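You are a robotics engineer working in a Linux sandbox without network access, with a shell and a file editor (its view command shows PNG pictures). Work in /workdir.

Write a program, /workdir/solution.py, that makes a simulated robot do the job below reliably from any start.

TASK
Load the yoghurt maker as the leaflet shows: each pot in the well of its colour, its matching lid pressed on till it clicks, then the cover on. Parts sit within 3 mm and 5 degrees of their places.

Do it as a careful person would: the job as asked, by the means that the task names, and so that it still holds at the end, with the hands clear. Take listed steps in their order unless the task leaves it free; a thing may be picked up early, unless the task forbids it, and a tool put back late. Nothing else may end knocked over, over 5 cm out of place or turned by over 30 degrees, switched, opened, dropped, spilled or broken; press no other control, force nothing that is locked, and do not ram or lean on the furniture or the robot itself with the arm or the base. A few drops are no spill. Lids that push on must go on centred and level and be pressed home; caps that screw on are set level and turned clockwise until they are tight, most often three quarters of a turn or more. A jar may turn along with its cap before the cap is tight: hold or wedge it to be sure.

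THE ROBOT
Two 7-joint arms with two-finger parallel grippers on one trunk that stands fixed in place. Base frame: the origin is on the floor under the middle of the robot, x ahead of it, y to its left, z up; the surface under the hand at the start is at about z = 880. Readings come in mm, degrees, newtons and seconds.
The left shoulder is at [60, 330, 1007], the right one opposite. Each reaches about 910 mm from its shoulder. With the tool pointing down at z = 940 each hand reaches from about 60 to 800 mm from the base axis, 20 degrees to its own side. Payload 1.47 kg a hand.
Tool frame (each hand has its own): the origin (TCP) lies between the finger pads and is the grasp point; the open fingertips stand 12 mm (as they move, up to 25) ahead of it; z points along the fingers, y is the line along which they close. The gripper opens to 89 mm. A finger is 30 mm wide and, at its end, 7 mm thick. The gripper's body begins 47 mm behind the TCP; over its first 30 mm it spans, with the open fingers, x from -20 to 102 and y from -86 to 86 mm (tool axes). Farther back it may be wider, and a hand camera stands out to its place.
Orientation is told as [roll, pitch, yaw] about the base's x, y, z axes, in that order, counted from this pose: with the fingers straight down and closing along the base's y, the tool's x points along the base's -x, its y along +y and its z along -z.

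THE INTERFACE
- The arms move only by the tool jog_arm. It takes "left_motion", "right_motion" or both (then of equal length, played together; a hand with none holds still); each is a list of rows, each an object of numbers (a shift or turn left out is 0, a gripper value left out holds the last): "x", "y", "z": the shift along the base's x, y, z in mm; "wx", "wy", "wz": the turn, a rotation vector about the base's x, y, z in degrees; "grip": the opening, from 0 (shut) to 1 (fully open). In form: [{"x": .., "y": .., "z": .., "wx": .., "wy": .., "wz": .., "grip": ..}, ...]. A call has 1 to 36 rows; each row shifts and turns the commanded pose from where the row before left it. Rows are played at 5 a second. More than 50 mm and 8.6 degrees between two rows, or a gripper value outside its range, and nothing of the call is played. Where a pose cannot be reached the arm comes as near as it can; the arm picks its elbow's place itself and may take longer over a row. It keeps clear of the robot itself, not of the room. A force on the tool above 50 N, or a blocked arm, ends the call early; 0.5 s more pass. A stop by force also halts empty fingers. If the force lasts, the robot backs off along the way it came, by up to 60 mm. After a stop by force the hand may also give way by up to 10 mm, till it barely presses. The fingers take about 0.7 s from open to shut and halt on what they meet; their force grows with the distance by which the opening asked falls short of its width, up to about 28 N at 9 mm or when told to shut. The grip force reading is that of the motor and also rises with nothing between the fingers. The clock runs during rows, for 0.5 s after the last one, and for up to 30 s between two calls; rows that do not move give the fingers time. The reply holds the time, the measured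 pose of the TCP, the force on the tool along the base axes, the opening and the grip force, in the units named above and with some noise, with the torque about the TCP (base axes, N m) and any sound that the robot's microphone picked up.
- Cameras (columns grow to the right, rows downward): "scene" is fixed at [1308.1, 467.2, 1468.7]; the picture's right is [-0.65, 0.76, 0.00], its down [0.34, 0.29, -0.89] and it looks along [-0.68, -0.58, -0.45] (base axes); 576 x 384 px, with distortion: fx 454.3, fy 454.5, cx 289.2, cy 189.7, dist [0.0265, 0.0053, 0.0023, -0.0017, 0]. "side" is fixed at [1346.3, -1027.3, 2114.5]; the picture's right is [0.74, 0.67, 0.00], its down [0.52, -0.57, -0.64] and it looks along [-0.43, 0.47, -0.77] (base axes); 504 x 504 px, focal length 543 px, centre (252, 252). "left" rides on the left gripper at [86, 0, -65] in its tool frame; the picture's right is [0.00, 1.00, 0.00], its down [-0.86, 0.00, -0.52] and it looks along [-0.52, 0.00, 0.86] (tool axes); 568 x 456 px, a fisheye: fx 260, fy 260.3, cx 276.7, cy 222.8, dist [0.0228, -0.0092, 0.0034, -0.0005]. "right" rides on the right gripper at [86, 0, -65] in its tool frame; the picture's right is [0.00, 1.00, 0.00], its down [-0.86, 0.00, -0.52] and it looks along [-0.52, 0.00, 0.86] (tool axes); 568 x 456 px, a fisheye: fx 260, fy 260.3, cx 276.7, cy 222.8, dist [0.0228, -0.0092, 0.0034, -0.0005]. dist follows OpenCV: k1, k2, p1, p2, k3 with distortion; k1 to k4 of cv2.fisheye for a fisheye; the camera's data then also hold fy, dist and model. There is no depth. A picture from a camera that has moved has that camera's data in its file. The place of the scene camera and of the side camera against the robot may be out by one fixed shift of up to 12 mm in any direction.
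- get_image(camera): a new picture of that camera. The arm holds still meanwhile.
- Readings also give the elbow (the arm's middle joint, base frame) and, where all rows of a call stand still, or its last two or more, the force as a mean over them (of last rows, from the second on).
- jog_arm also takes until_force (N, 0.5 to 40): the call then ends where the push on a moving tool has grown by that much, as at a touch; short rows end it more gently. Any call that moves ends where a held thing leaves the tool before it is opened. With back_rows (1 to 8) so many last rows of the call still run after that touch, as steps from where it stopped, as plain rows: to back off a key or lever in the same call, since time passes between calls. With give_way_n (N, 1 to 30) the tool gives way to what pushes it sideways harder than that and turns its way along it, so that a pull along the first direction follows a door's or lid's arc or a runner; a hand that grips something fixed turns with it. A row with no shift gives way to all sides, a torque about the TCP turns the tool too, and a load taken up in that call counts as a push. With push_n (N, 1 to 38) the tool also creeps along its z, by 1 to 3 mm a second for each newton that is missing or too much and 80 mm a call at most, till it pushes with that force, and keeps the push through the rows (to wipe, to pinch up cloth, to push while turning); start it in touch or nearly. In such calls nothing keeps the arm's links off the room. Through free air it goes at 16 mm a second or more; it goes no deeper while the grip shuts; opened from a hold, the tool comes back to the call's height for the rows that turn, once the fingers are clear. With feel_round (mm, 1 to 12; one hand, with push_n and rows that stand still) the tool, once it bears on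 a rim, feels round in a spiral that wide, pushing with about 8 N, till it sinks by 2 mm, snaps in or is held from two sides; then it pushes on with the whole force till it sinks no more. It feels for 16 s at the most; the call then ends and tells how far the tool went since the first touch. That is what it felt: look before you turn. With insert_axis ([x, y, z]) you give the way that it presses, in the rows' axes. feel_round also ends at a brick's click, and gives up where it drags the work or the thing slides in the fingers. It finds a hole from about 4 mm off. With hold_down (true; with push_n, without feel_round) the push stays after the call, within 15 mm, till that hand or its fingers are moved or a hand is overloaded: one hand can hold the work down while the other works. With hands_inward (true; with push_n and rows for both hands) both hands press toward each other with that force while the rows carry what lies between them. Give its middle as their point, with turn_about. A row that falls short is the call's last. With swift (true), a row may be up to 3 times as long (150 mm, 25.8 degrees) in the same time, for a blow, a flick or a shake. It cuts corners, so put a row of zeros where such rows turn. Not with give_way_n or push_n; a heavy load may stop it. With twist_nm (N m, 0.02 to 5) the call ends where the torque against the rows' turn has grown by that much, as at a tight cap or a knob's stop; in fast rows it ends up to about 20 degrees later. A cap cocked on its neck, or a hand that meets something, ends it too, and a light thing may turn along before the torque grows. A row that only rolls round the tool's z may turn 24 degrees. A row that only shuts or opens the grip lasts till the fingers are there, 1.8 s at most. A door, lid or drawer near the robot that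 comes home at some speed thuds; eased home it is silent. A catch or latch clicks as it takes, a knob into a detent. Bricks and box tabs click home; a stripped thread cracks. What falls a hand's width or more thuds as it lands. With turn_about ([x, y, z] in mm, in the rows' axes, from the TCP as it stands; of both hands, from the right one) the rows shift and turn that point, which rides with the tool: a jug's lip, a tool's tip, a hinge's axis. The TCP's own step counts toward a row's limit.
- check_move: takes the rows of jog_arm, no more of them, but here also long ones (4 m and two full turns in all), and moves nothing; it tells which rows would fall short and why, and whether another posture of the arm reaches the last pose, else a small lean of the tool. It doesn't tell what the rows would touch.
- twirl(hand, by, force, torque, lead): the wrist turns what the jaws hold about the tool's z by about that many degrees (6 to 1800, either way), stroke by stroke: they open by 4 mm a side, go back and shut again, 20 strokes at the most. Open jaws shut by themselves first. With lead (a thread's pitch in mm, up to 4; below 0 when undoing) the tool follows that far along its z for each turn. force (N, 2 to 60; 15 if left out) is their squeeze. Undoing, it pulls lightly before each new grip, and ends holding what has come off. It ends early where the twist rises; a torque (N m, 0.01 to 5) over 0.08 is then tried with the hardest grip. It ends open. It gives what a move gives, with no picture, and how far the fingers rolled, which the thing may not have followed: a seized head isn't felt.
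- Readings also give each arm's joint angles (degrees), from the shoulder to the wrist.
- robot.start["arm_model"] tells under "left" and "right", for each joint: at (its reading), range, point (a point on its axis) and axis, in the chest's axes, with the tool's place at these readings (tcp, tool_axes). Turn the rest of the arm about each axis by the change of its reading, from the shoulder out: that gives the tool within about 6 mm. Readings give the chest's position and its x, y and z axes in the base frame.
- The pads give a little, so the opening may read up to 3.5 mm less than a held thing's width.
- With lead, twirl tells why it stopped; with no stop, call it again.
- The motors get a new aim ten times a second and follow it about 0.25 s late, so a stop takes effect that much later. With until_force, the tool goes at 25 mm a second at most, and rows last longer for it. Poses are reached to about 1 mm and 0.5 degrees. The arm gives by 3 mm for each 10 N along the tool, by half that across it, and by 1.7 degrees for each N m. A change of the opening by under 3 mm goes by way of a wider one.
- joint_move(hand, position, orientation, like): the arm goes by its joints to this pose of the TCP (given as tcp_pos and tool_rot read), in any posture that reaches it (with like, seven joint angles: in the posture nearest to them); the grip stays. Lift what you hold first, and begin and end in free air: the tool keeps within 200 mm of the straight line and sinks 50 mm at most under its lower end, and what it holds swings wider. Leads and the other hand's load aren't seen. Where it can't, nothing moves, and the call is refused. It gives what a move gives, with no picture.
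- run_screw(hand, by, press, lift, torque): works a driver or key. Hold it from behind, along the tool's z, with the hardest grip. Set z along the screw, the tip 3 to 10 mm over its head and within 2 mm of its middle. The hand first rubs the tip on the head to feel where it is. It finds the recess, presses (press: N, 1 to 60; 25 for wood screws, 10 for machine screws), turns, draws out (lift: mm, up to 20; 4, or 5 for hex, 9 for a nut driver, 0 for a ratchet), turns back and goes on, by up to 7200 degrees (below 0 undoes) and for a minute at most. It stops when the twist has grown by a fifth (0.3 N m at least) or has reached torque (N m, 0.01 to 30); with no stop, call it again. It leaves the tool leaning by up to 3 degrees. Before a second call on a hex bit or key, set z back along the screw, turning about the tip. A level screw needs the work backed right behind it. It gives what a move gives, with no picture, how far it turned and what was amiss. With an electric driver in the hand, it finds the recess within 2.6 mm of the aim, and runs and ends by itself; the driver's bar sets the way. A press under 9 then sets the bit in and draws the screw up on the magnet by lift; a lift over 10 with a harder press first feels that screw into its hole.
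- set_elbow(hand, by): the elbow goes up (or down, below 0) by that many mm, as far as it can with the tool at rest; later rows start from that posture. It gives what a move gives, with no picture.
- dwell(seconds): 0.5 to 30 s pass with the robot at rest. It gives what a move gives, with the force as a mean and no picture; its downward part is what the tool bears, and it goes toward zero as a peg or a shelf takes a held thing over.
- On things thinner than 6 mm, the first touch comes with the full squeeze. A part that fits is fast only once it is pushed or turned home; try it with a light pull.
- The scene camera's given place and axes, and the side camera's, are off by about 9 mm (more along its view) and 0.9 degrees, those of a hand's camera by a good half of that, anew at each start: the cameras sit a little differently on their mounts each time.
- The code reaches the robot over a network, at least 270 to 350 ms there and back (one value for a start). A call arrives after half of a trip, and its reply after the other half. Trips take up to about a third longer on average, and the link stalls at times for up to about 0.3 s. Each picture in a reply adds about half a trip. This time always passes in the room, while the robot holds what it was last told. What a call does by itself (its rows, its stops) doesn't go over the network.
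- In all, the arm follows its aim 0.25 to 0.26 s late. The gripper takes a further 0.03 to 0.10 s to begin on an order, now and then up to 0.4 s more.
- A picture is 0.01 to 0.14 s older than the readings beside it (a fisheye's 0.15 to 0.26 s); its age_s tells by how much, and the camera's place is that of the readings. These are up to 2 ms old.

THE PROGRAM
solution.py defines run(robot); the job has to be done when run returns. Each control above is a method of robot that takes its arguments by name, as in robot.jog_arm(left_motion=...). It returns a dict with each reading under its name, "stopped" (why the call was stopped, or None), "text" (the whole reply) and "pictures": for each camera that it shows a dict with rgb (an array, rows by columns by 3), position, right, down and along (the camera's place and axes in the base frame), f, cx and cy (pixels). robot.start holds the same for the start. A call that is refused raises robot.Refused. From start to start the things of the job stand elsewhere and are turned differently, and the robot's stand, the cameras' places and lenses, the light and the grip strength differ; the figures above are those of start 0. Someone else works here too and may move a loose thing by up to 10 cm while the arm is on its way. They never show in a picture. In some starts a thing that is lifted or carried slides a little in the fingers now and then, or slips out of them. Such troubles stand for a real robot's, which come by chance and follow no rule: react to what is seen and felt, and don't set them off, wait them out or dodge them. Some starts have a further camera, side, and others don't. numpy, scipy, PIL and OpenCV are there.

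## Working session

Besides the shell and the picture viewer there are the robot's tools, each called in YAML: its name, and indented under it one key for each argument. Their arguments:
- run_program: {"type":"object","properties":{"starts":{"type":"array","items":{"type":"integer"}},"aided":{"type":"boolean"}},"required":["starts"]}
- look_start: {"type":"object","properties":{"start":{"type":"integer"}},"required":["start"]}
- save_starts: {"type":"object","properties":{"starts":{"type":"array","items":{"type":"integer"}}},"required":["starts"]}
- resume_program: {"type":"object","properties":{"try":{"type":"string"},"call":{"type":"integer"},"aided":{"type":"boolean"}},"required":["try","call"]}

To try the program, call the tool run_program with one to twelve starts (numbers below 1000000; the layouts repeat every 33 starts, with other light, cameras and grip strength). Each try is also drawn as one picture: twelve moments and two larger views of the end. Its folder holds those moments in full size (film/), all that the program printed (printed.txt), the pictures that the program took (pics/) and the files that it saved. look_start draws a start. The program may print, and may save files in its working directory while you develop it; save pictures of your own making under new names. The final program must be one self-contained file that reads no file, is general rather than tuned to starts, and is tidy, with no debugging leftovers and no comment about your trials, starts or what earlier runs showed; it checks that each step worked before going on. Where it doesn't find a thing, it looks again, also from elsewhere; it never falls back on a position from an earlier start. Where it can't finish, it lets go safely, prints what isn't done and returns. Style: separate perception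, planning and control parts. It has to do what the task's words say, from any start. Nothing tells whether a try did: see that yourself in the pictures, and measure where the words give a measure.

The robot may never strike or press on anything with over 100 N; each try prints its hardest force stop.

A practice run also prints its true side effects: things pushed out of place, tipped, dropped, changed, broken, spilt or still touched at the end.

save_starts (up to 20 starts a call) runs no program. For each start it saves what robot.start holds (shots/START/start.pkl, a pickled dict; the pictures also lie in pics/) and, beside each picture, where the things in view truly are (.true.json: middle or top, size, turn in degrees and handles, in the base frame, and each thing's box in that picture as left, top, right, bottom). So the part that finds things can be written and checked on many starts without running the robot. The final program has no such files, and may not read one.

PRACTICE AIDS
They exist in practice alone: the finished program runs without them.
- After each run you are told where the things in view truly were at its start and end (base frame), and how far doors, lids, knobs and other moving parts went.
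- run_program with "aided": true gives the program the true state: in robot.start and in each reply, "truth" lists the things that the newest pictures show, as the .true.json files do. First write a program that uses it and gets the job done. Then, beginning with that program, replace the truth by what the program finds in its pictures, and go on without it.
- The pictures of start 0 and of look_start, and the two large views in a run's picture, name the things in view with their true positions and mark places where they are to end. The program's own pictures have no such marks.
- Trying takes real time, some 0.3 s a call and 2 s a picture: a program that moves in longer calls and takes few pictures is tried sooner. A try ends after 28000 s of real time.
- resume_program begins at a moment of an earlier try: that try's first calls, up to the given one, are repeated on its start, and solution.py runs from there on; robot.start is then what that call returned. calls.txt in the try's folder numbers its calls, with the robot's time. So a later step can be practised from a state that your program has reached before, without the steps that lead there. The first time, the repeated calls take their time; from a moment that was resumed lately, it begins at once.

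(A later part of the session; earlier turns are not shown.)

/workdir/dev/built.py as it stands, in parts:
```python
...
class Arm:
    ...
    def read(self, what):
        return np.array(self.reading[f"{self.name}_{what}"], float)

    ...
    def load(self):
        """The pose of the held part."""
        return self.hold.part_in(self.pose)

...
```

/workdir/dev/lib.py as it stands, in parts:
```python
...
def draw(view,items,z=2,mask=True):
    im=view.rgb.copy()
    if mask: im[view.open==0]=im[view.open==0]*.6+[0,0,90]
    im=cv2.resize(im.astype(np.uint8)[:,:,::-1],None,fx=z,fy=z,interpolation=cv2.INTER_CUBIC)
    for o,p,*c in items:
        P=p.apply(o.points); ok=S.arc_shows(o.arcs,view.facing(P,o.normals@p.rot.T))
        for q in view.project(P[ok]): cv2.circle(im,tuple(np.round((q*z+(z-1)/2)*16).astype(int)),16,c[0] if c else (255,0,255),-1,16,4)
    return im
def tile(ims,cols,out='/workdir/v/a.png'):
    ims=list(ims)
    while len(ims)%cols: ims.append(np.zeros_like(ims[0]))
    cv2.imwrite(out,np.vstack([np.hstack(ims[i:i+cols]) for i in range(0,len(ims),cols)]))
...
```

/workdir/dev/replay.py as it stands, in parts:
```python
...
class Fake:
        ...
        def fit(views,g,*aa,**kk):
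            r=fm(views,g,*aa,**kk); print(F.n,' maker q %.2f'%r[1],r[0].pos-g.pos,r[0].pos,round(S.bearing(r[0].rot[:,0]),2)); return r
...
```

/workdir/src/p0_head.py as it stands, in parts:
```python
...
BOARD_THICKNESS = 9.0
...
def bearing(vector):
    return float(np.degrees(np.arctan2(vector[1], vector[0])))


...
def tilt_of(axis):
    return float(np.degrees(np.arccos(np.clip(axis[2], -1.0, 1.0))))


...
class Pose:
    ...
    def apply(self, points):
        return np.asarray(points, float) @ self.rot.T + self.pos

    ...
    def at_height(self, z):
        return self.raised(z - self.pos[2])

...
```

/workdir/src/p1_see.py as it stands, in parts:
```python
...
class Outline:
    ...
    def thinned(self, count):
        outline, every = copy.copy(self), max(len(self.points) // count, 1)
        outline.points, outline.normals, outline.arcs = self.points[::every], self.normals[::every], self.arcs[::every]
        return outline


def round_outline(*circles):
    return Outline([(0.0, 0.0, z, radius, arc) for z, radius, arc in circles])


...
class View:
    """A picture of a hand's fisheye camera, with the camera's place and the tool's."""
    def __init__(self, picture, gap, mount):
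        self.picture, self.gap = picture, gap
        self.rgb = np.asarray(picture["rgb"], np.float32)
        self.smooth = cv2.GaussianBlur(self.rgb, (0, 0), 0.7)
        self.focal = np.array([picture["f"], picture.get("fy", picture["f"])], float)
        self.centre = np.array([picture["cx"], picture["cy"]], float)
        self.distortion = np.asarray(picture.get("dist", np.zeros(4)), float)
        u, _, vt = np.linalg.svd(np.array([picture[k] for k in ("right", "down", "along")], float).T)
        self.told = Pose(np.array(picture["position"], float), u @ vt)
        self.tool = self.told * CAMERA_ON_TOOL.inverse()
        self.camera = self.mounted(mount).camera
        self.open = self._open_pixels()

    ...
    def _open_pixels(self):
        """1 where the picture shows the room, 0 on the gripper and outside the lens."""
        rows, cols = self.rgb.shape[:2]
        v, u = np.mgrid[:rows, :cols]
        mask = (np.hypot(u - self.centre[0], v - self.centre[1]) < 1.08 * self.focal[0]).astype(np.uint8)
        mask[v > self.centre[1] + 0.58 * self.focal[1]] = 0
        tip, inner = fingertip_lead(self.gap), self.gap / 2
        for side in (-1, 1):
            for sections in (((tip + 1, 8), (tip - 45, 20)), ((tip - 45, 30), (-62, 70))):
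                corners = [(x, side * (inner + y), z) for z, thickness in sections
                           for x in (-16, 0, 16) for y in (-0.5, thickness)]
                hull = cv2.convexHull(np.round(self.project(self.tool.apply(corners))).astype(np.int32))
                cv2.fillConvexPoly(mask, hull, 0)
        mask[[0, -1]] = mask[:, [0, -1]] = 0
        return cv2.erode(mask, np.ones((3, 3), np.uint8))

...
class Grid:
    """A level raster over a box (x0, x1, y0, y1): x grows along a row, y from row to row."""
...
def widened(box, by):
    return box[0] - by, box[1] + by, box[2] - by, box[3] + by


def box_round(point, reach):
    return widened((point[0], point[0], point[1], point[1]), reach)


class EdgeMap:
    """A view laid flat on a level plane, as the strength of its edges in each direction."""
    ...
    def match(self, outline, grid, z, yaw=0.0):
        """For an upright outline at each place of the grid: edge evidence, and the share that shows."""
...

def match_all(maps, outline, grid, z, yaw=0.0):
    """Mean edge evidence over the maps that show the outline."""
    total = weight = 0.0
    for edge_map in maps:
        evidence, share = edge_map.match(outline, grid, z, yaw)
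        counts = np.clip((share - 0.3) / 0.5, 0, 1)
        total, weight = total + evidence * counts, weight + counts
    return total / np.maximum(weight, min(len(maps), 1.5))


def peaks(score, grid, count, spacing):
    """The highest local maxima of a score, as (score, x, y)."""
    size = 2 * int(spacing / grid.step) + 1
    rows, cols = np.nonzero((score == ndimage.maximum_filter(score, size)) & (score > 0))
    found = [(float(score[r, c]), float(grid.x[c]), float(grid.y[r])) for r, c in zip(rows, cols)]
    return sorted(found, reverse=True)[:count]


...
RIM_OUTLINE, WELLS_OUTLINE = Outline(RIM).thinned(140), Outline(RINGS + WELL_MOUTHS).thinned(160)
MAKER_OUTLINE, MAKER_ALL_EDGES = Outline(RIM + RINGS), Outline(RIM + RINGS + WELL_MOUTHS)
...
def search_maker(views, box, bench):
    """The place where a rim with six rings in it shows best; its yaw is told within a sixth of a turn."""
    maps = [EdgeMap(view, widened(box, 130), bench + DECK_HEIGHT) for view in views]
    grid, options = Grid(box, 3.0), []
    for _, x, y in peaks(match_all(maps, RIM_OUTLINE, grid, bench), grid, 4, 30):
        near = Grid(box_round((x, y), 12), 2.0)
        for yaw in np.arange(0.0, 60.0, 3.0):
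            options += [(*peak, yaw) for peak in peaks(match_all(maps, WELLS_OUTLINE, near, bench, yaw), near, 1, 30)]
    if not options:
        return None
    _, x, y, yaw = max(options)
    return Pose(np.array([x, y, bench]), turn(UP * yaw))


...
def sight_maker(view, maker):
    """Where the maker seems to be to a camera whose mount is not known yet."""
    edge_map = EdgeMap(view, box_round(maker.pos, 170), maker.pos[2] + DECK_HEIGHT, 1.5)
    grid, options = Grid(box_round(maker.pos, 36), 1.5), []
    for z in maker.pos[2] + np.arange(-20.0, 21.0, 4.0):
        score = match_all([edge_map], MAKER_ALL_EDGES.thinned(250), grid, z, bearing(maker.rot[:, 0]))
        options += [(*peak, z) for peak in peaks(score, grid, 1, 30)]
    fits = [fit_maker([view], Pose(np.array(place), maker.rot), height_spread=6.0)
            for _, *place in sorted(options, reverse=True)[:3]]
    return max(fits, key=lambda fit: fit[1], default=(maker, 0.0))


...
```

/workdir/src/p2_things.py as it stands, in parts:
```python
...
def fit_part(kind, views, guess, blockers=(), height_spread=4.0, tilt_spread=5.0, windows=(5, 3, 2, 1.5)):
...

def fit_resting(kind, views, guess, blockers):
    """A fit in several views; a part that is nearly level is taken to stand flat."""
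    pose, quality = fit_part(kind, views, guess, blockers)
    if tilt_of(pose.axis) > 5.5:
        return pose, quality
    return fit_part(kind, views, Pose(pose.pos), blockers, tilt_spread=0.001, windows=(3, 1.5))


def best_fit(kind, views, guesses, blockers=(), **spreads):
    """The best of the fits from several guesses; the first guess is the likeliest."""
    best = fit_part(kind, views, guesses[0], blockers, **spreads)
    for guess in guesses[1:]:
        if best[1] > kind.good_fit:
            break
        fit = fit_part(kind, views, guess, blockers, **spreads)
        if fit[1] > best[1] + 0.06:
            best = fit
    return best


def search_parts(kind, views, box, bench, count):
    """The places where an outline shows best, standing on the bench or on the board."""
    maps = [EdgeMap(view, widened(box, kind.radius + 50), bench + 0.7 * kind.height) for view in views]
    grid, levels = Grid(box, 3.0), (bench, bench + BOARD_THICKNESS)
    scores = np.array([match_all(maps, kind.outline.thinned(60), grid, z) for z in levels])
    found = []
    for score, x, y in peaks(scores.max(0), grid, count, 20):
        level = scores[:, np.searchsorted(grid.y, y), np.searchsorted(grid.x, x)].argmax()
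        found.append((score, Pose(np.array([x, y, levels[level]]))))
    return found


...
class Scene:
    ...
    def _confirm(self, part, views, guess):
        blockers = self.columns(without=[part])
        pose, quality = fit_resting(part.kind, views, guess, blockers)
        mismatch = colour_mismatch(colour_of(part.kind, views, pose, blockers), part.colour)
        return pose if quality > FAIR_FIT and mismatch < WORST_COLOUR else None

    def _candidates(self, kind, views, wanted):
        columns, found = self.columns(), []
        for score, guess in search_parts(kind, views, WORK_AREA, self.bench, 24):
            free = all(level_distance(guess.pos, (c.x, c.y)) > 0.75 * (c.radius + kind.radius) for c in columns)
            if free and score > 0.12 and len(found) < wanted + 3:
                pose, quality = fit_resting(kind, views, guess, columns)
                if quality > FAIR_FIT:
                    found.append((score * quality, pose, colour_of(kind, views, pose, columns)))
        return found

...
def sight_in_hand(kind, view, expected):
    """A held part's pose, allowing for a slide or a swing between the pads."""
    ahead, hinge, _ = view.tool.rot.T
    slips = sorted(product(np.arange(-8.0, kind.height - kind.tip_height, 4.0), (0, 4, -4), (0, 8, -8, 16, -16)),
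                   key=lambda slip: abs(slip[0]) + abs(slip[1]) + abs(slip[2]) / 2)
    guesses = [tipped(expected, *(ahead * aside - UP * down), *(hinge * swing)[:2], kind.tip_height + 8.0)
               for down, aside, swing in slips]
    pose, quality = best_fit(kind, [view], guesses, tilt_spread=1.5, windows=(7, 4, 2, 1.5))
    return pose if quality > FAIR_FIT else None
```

```bash
cd /workdir; cat >> dev/lib.py <<'EOF'
import replay as _rp
FLV=_rp.FL
def cases(run,what):
    """(fit record, view, kind, expected, truth) for each recorded fit."""
    F=_rp.Fake(run)
    for f in pickle.load(open(f'/workdir/runs/{run}/fits.pkl','rb')):
        if f['what'].strip()!=what: continue
        r=F.full(f['n']); v=S.View(list(r['pictures'].values())[0],f['gap'],np.zeros(6)); v.camera=S.Pose(*f['camera'])
        w=f['part'].split(); kind={'pot':S.POT,'lid':S.LID,'cover':S.COVER}[w[-1]]
        name='yoghurt maker cover' if kind is S.COVER else FLV[w[0]]+' yoghurt pot' if kind is S.POT else w[0]+' pot lid'
        yield f,v,kind,S.Pose(*f['expected']),F.truth.get(name)
EOF
grep -E "^1(6[4-9]|7[0-9]) " runs/011_start47/fits.txt; cat runs/011_*/fits.txt runs/010_start19/fits.txt | grep " hand" | awk '{print}' | python3 -c "
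import sys,re,numpy as np
for l in sys.stdin:
    m=re.search(r'q ([\d.]+) d \[(.*?)\] err \[(.*?)\] tilt ([\d.]+)/(\d+)',l); d=np.array(m[2].split(),float); e=np.array(m[3].split(),float)-[0,0,1.4]
    if np.abs(d).max()>2.5 or np.abs(e).max()>2.2 or abs(float(m[4])-int(m[5]))>1.3 or float(m[1])<.75: print(l.strip())
"; cat > dev/t15.py <<'EOF'
import sys; sys.path.insert(0,'/workdir/dev')
from lib import *
ims=[]
for f,v,kind,e,T in cases('011_start47','hand'):
    if f['n'] in (167,170,177):
        full=S.round_outline((67.0, 22.5, 0), (52.0, 28.2, 1), (30.0, 28.2, 1),(0,28.2,1),(72,25,0))
        im=draw(v,[(full,S.Pose(*f['pose']))],4,False); ims.append(im[350:1450,700:1560])
tile(ims,3)
EOF
timeout 100 python3 dev/t15.py
```

```text
167  hand green pot OK q 0.98 d [1.7 1.  0.8] err [ 0.4 -0.1  1.2] tilt 0.7/0
170  hand green pot OK q 0.84 d [0.3 0.1 2.2] err [-2.5  1.2  7.1] tilt 4.4/0
170  maker q 0.89 [ 0.  -0.2  0. ] [ 587.6 -304.5  881.4] 27.91
177  hand green pot OK q 0.93 d [ 1.9 -1.2 -5.8] err [ 0.5 -0.7  1.8] tilt 0.4/0
177  maker q 0.92 [-1.3 -0.2  0.2] [ 586.4 -304.7  881.5] 29.1
179  hand green pot OK q 0.91 d [ 0.1  0.  -0.1] err [-0.1 -0.7  1.6] tilt 0.4/0
179  maker q 0.90 [-0.3  0.1 -0.2] [ 586.1 -304.6  881.2] 29.05
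91  hand yellow pot OK q 0.98 d [-0.4 -0.  -2.8] err [-0.6 -0.4  1.2] tilt 0.6/1
172  hand green pot OK q 0.74 d [ 0.5 -0.3  0.2] err [ 0.2 -0.7  2.4] tilt 0.1/0
307  hand cover OK q 0.68 d [-0.2  1.1  0.1] err [0.5 0.5 1.5] tilt 0.4/0
310  hand cover OK q 0.70 d [ 0.5 -0.8  0.4] err [-0.3 -0.3  1.6] tilt 0.7/0
66  hand white pot OK q 0.94 d [-0.  -0.2 -3.4] err [0.2 0.1 1.3] tilt 0.4/0
156  hand brown pot OK q 0.97 d [ 0.   0.  -6.4] err [-1.1 -1.   1.9] tilt 0.3/1
315  hand cover OK q 0.71 d [ 0.7 -0.5  0.4] err [ 0.6 -0.9  0.7] tilt 0.9/0
77  hand red pot OK q 0.97 d [2.8 0.5 2. ] err [-0.2  0.1  2.2] tilt 0.1/0
170  hand green pot OK q 0.84 d [0.3 0.1 2.2] err [-2.5  1.2  7.1] tilt 4.4/0
177  hand green pot OK q 0.93 d [ 1.9 -1.2 -5.8] err [ 0.5 -0.7  1.8] tilt 0.4/0
207  hand brown pot OK q 0.96 d [-1.8 -0.4 -3.4] err [ 0.5 -0.9  1.4] tilt 0.3/0
318  hand cover OK q 0.66 d [-0.   1.   1.1] err [ 0.5 -0.4  1.2] tilt 0.3/0
321  hand cover OK q 0.74 d [ 0.1 -0.8  0.3] err [ 0.7 -1.3  1.8] tilt 0.7/0
130  hand white pot OK q 0.88 d [ 0.1  0.  -5.7] err [0.1 0.7 1.7] tilt 0.3/0
340  hand cover OK q 0.72 d [-0.2  1.   0.7] err [0.5 0.4 1.1] tilt 0.5/0
342  hand cover OK q 0.71 d [ 0.7 -0.8  0.5] err [0.8 0.4 1.3] tilt 0.6/0
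279  hand cover OK q 0.73 d [-0.4  0.7  1. ] err [0.2 1.  1.1] tilt 0.4/0
```

View /workdir/v/a.png

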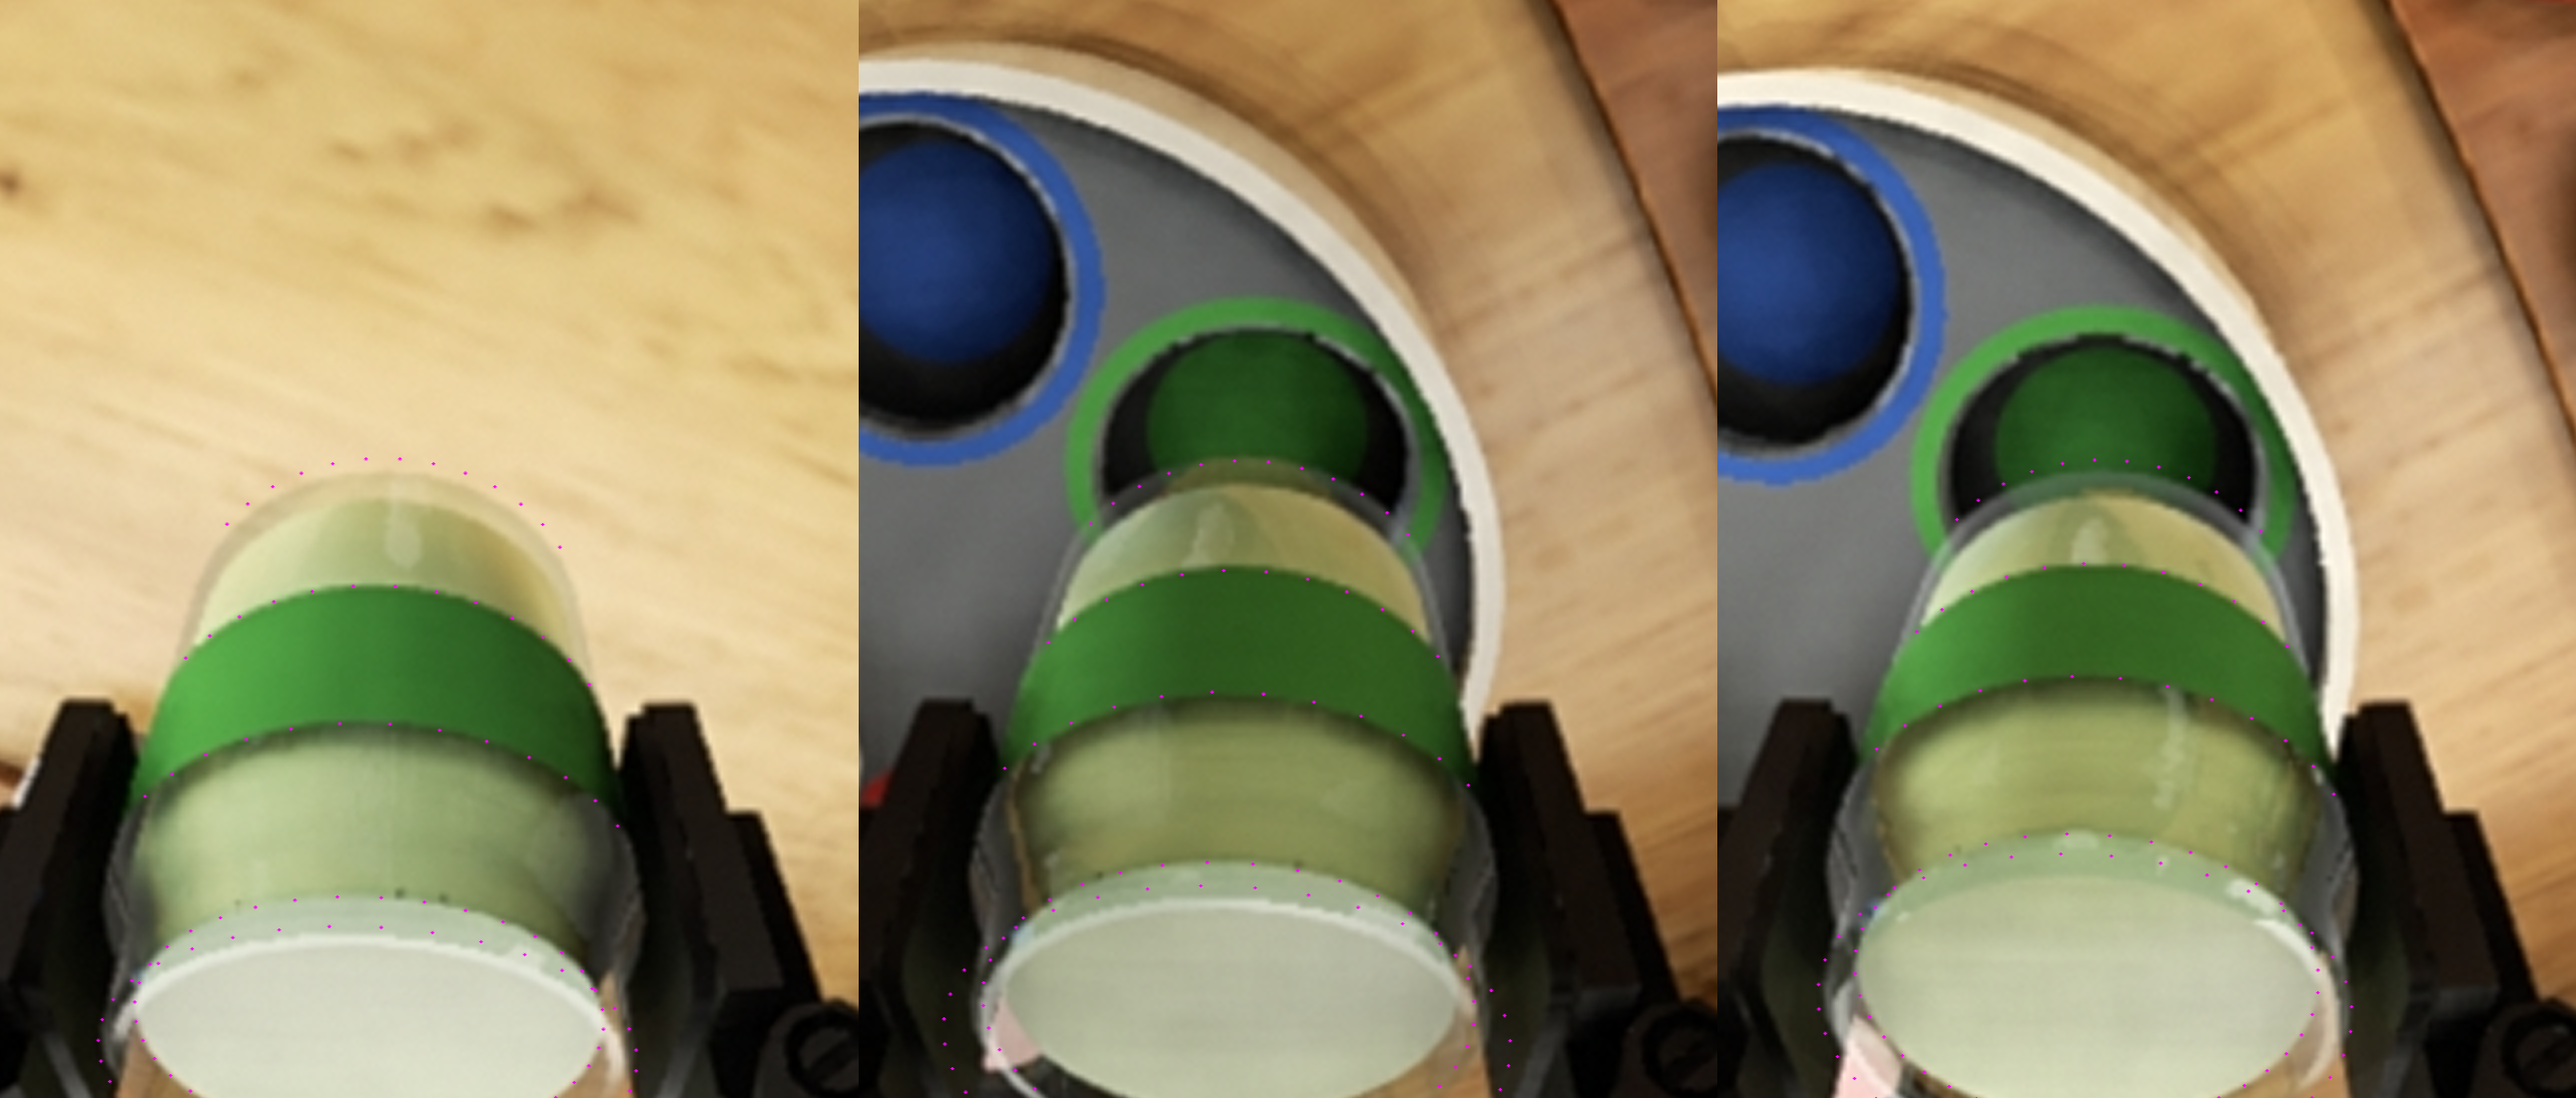

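```bash
cd /workdir; python3 - <<'EOF'
p='src/p2_things.py'; s=open(p).read()
def rep(a,b):
    global s
    assert s.count(a)==1,(s.count(a),a)
    s=s.replace(a,b)
a=s.index('def best_fit('); b=s.index('def search_parts')
s=s[:a]+'''def best_fit(kind, views, guesses, blockers=(), **spreads):
    """The best fit from guesses in order of likelihood; after the first few, a good fit ends the search."""
    def merit(fit):
        return fit[1] - 0.3 * np.linalg.norm(fit[0].axis - guesses[0].axis)

    fits = []
    for guess in guesses:
        fits.append(fit_part(kind, views, guess, blockers, **spreads))
        if len(fits) >= 7 and max(fits, key=merit)[1] > kind.good_fit:
            break
    return max(fits, key=merit)


'''+s[b:]
rep('''    slips = sorted(product(np.arange(-8.0, kind.height - kind.tip_height, 4.0), (0, 4, -4), (0, 8, -8, 16, -16)),
                   key=lambda slip: abs(slip[0]) + abs(slip[1]) + abs(slip[2]) / 2)
''','''    slips = sorted(product(np.arange(-9.0, kind.height - kind.tip_height, 3.0), (0, 4, -4), (0, 8, -8, 16, -16)),
                   key=lambda slip: abs(slip[0]) + 3.0 * abs(slip[1]) + 1.5 * abs(slip[2]))
''')
rep('''    maps = [EdgeMap(view, widened(box, kind.radius + 50), bench + 0.7 * kind.height) for view in views]
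    grid, levels = Grid(box, 3.0), (bench, bench + BOARD_THICKNESS)
    scores = np.array([match_all(maps, kind.outline.thinned(60), grid, z) for z in levels])
''','''    maps = (EdgeMap(view, widened(box, kind.radius + 50), bench + 0.7 * kind.height) for view in views)
    grid, levels = Grid(box, 3.0), (bench, bench + BOARD_THICKNESS)
    scores = match_all(maps, kind.outline.thinned(60), grid, levels)
''')
rep('''def fit_resting(kind, views, guess, blockers):
    """A fit in several views; a part that is nearly level is taken to stand flat."""
    pose, quality = fit_part(kind, views, guess, blockers)
    if tilt_of(pose.axis) > 5.5:
        return pose, quality
    return fit_part(kind, views, Pose(pose.pos), blockers, tilt_spread=0.001, windows=(3, 1.5))
''','''def fit_resting(kind, views, guess, blockers, bench):
    """A fit in several views; a part that nearly stands flat on the bench or the board is taken to do so."""
    pose, quality = fit_part(kind, views, guess, blockers)
    level = bench + BOARD_THICKNESS * (pose.pos[2] > bench + BOARD_THICKNESS / 2)
    if tilt_of(pose.axis) > 5.5 or pose.pos[2] > level + 5.0:
        return pose, quality
    flat = Pose(pose.at_height(level).pos)
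    return fit_part(kind, views, flat, blockers, height_spread=0.001, tilt_spread=0.001, windows=(3, 2, 1.5))
''')
rep('fit_resting(part.kind, views, guess, blockers)','fit_resting(part.kind, views, guess, blockers, self.bench)')
rep('fit_resting(kind, views, guess, columns)','fit_resting(kind, views, guess, columns, self.bench)')
open(p,'w').write(s)

p='src/p1_see.py'; s=open(p).read()
a=s.index('def match_all('); b=s.index('def peaks(')
s=s[:a]+'''def match_all(maps, outline, grid, levels, yaw=0.0):
    """For each level, the mean edge evidence over the maps that show the outline."""
    total = weight = count = 0.0
    for edge_map in maps:
        evidence, share = np.stack([edge_map.match(outline, grid, z, yaw) for z in levels], 1)
        counts = np.clip((share - 0.3) / 0.5, 0, 1)
        total, weight, count = total + evidence * counts, weight + counts, count + 1
    return total / np.maximum(weight, min(count, 1.5))


'''+s[b:]
rep('peaks(match_all(maps, RIM_OUTLINE, grid, bench), grid, 4, 30)','peaks(match_all(maps, RIM_OUTLINE, grid, [bench])[0], grid, 4, 30)')
rep('''            options += [(*peak, yaw) for peak in peaks(match_all(maps, WELLS_OUTLINE, near, bench, yaw), near, 1, 30)]
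''','''            score = match_all(maps, WELLS_OUTLINE, near, [bench], yaw)[0]
            options += [(*peak, yaw) for peak in peaks(score, near, 1, 30)]
''')
rep('''    grid, options = Grid(box_round(maker.pos, 36), 1.5), []
    for z in maker.pos[2] + np.arange(-20.0, 21.0, 4.0):
        score = match_all([edge_map], MAKER_ALL_EDGES.thinned(250), grid, z, bearing(maker.rot[:, 0]))
        options += [(*peak, z) for peak in peaks(score, grid, 1, 30)]
''','''    grid, levels = Grid(box_round(maker.pos, 36), 1.5), maker.pos[2] + np.arange(-20.0, 21.0, 4.0)
    scores = match_all([edge_map], MAKER_ALL_EDGES.thinned(250), grid, levels, bearing(maker.rot[:, 0]))
    options = [(*peak, z) for z, score in zip(levels, scores) for peak in peaks(score, grid, 1, 30)]
''')
rep('''        self.picture, self.gap = picture, gap
        self.rgb = np.asarray(picture["rgb"], np.float32)
        self.smooth = cv2.GaussianBlur(self.rgb, (0, 0), 0.7)
''','''        self.picture, self.gap = picture, gap
        self.smooth = cv2.GaussianBlur(np.asarray(picture["rgb"], np.float32), (0, 0), 0.7)
''')
rep('self.rgb.shape[:2]','self.smooth.shape[:2]')
open(p,'w').write(s)
EOF
sed -i 's/im=view.rgb.copy()/im=np.array(view.picture["rgb"],np.float32)/' dev/lib.py
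cat > dev/t16.py <<'EOF'
import sys,time; sys.path.insert(0,'/workdir/dev')
from lib import *
cv2.setNumThreads(1)
what=sys.argv[1]; E={}; t0=time.time(); bf=S.best_fit; last=[0]
def spy(*a,**k): last[0]=bf(*a,**k); return last[0]
S.best_fit=spy
for run in sys.argv[2:]:
    for f,v,kind,e,T in cases(run,what):
        S.sight_in_hand(kind,v,e); p,q=last[0]
        err=p.apply([0,0,kind.height/2])-T['centre']-[0,0,1.4]; dt=S.tilt_of(p.axis)-T['tilt']; E.setdefault(kind.name,[]).append(np.r_[err,dt,q])
        if np.abs(err).max()>2.3 or abs(dt)>1.3 or q<kind.good_fit: print(run,f['n'],f['part'],'q %.2f (%.2f)'%(q,f['q']),err,'tilt %.1f'%S.tilt_of(p.axis),T['tilt'])
for k,e in E.items(): print(k,len(e),np.mean(e,0),np.std(e,0))
print(time.time()-t0)
EOF
OMP_NUM_THREADS=1 timeout 500 python3 dev/t16.py hand 011_start47 011_start46 011_start37 011_start48 011_start39 010_start19
```

```text
011_start47 92 white pot q 0.81 (0.77) [-0.7 -0.   1. ] tilt 0.4 0
011_start46 250 yellow lid q 0.80 (0.79) [ 0.2 -0.7  0.1] tilt 0.6 0
011_start37 139 white pot q 0.81 (0.77) [-1.4 -0.6  0.4] tilt 0.2 0
011_start37 172 green pot q 0.73 (0.74) [ 0.2 -0.7  1. ] tilt 0.0 0
pot 109 [-0.1  0.   0.1  0.2  0.9] [0.6 0.6 0.5 0.3 0. ]
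lid 60 [ 0.2 -0.3 -0.1  0.2  0.9] [0.7 0.5 0.6 0.5 0. ]
cover 9 [ 0.3 -0.1 -0.3  0.6  0.7] [0.3 0.7 0.5 0.2 0. ]
88.42202663421631
```

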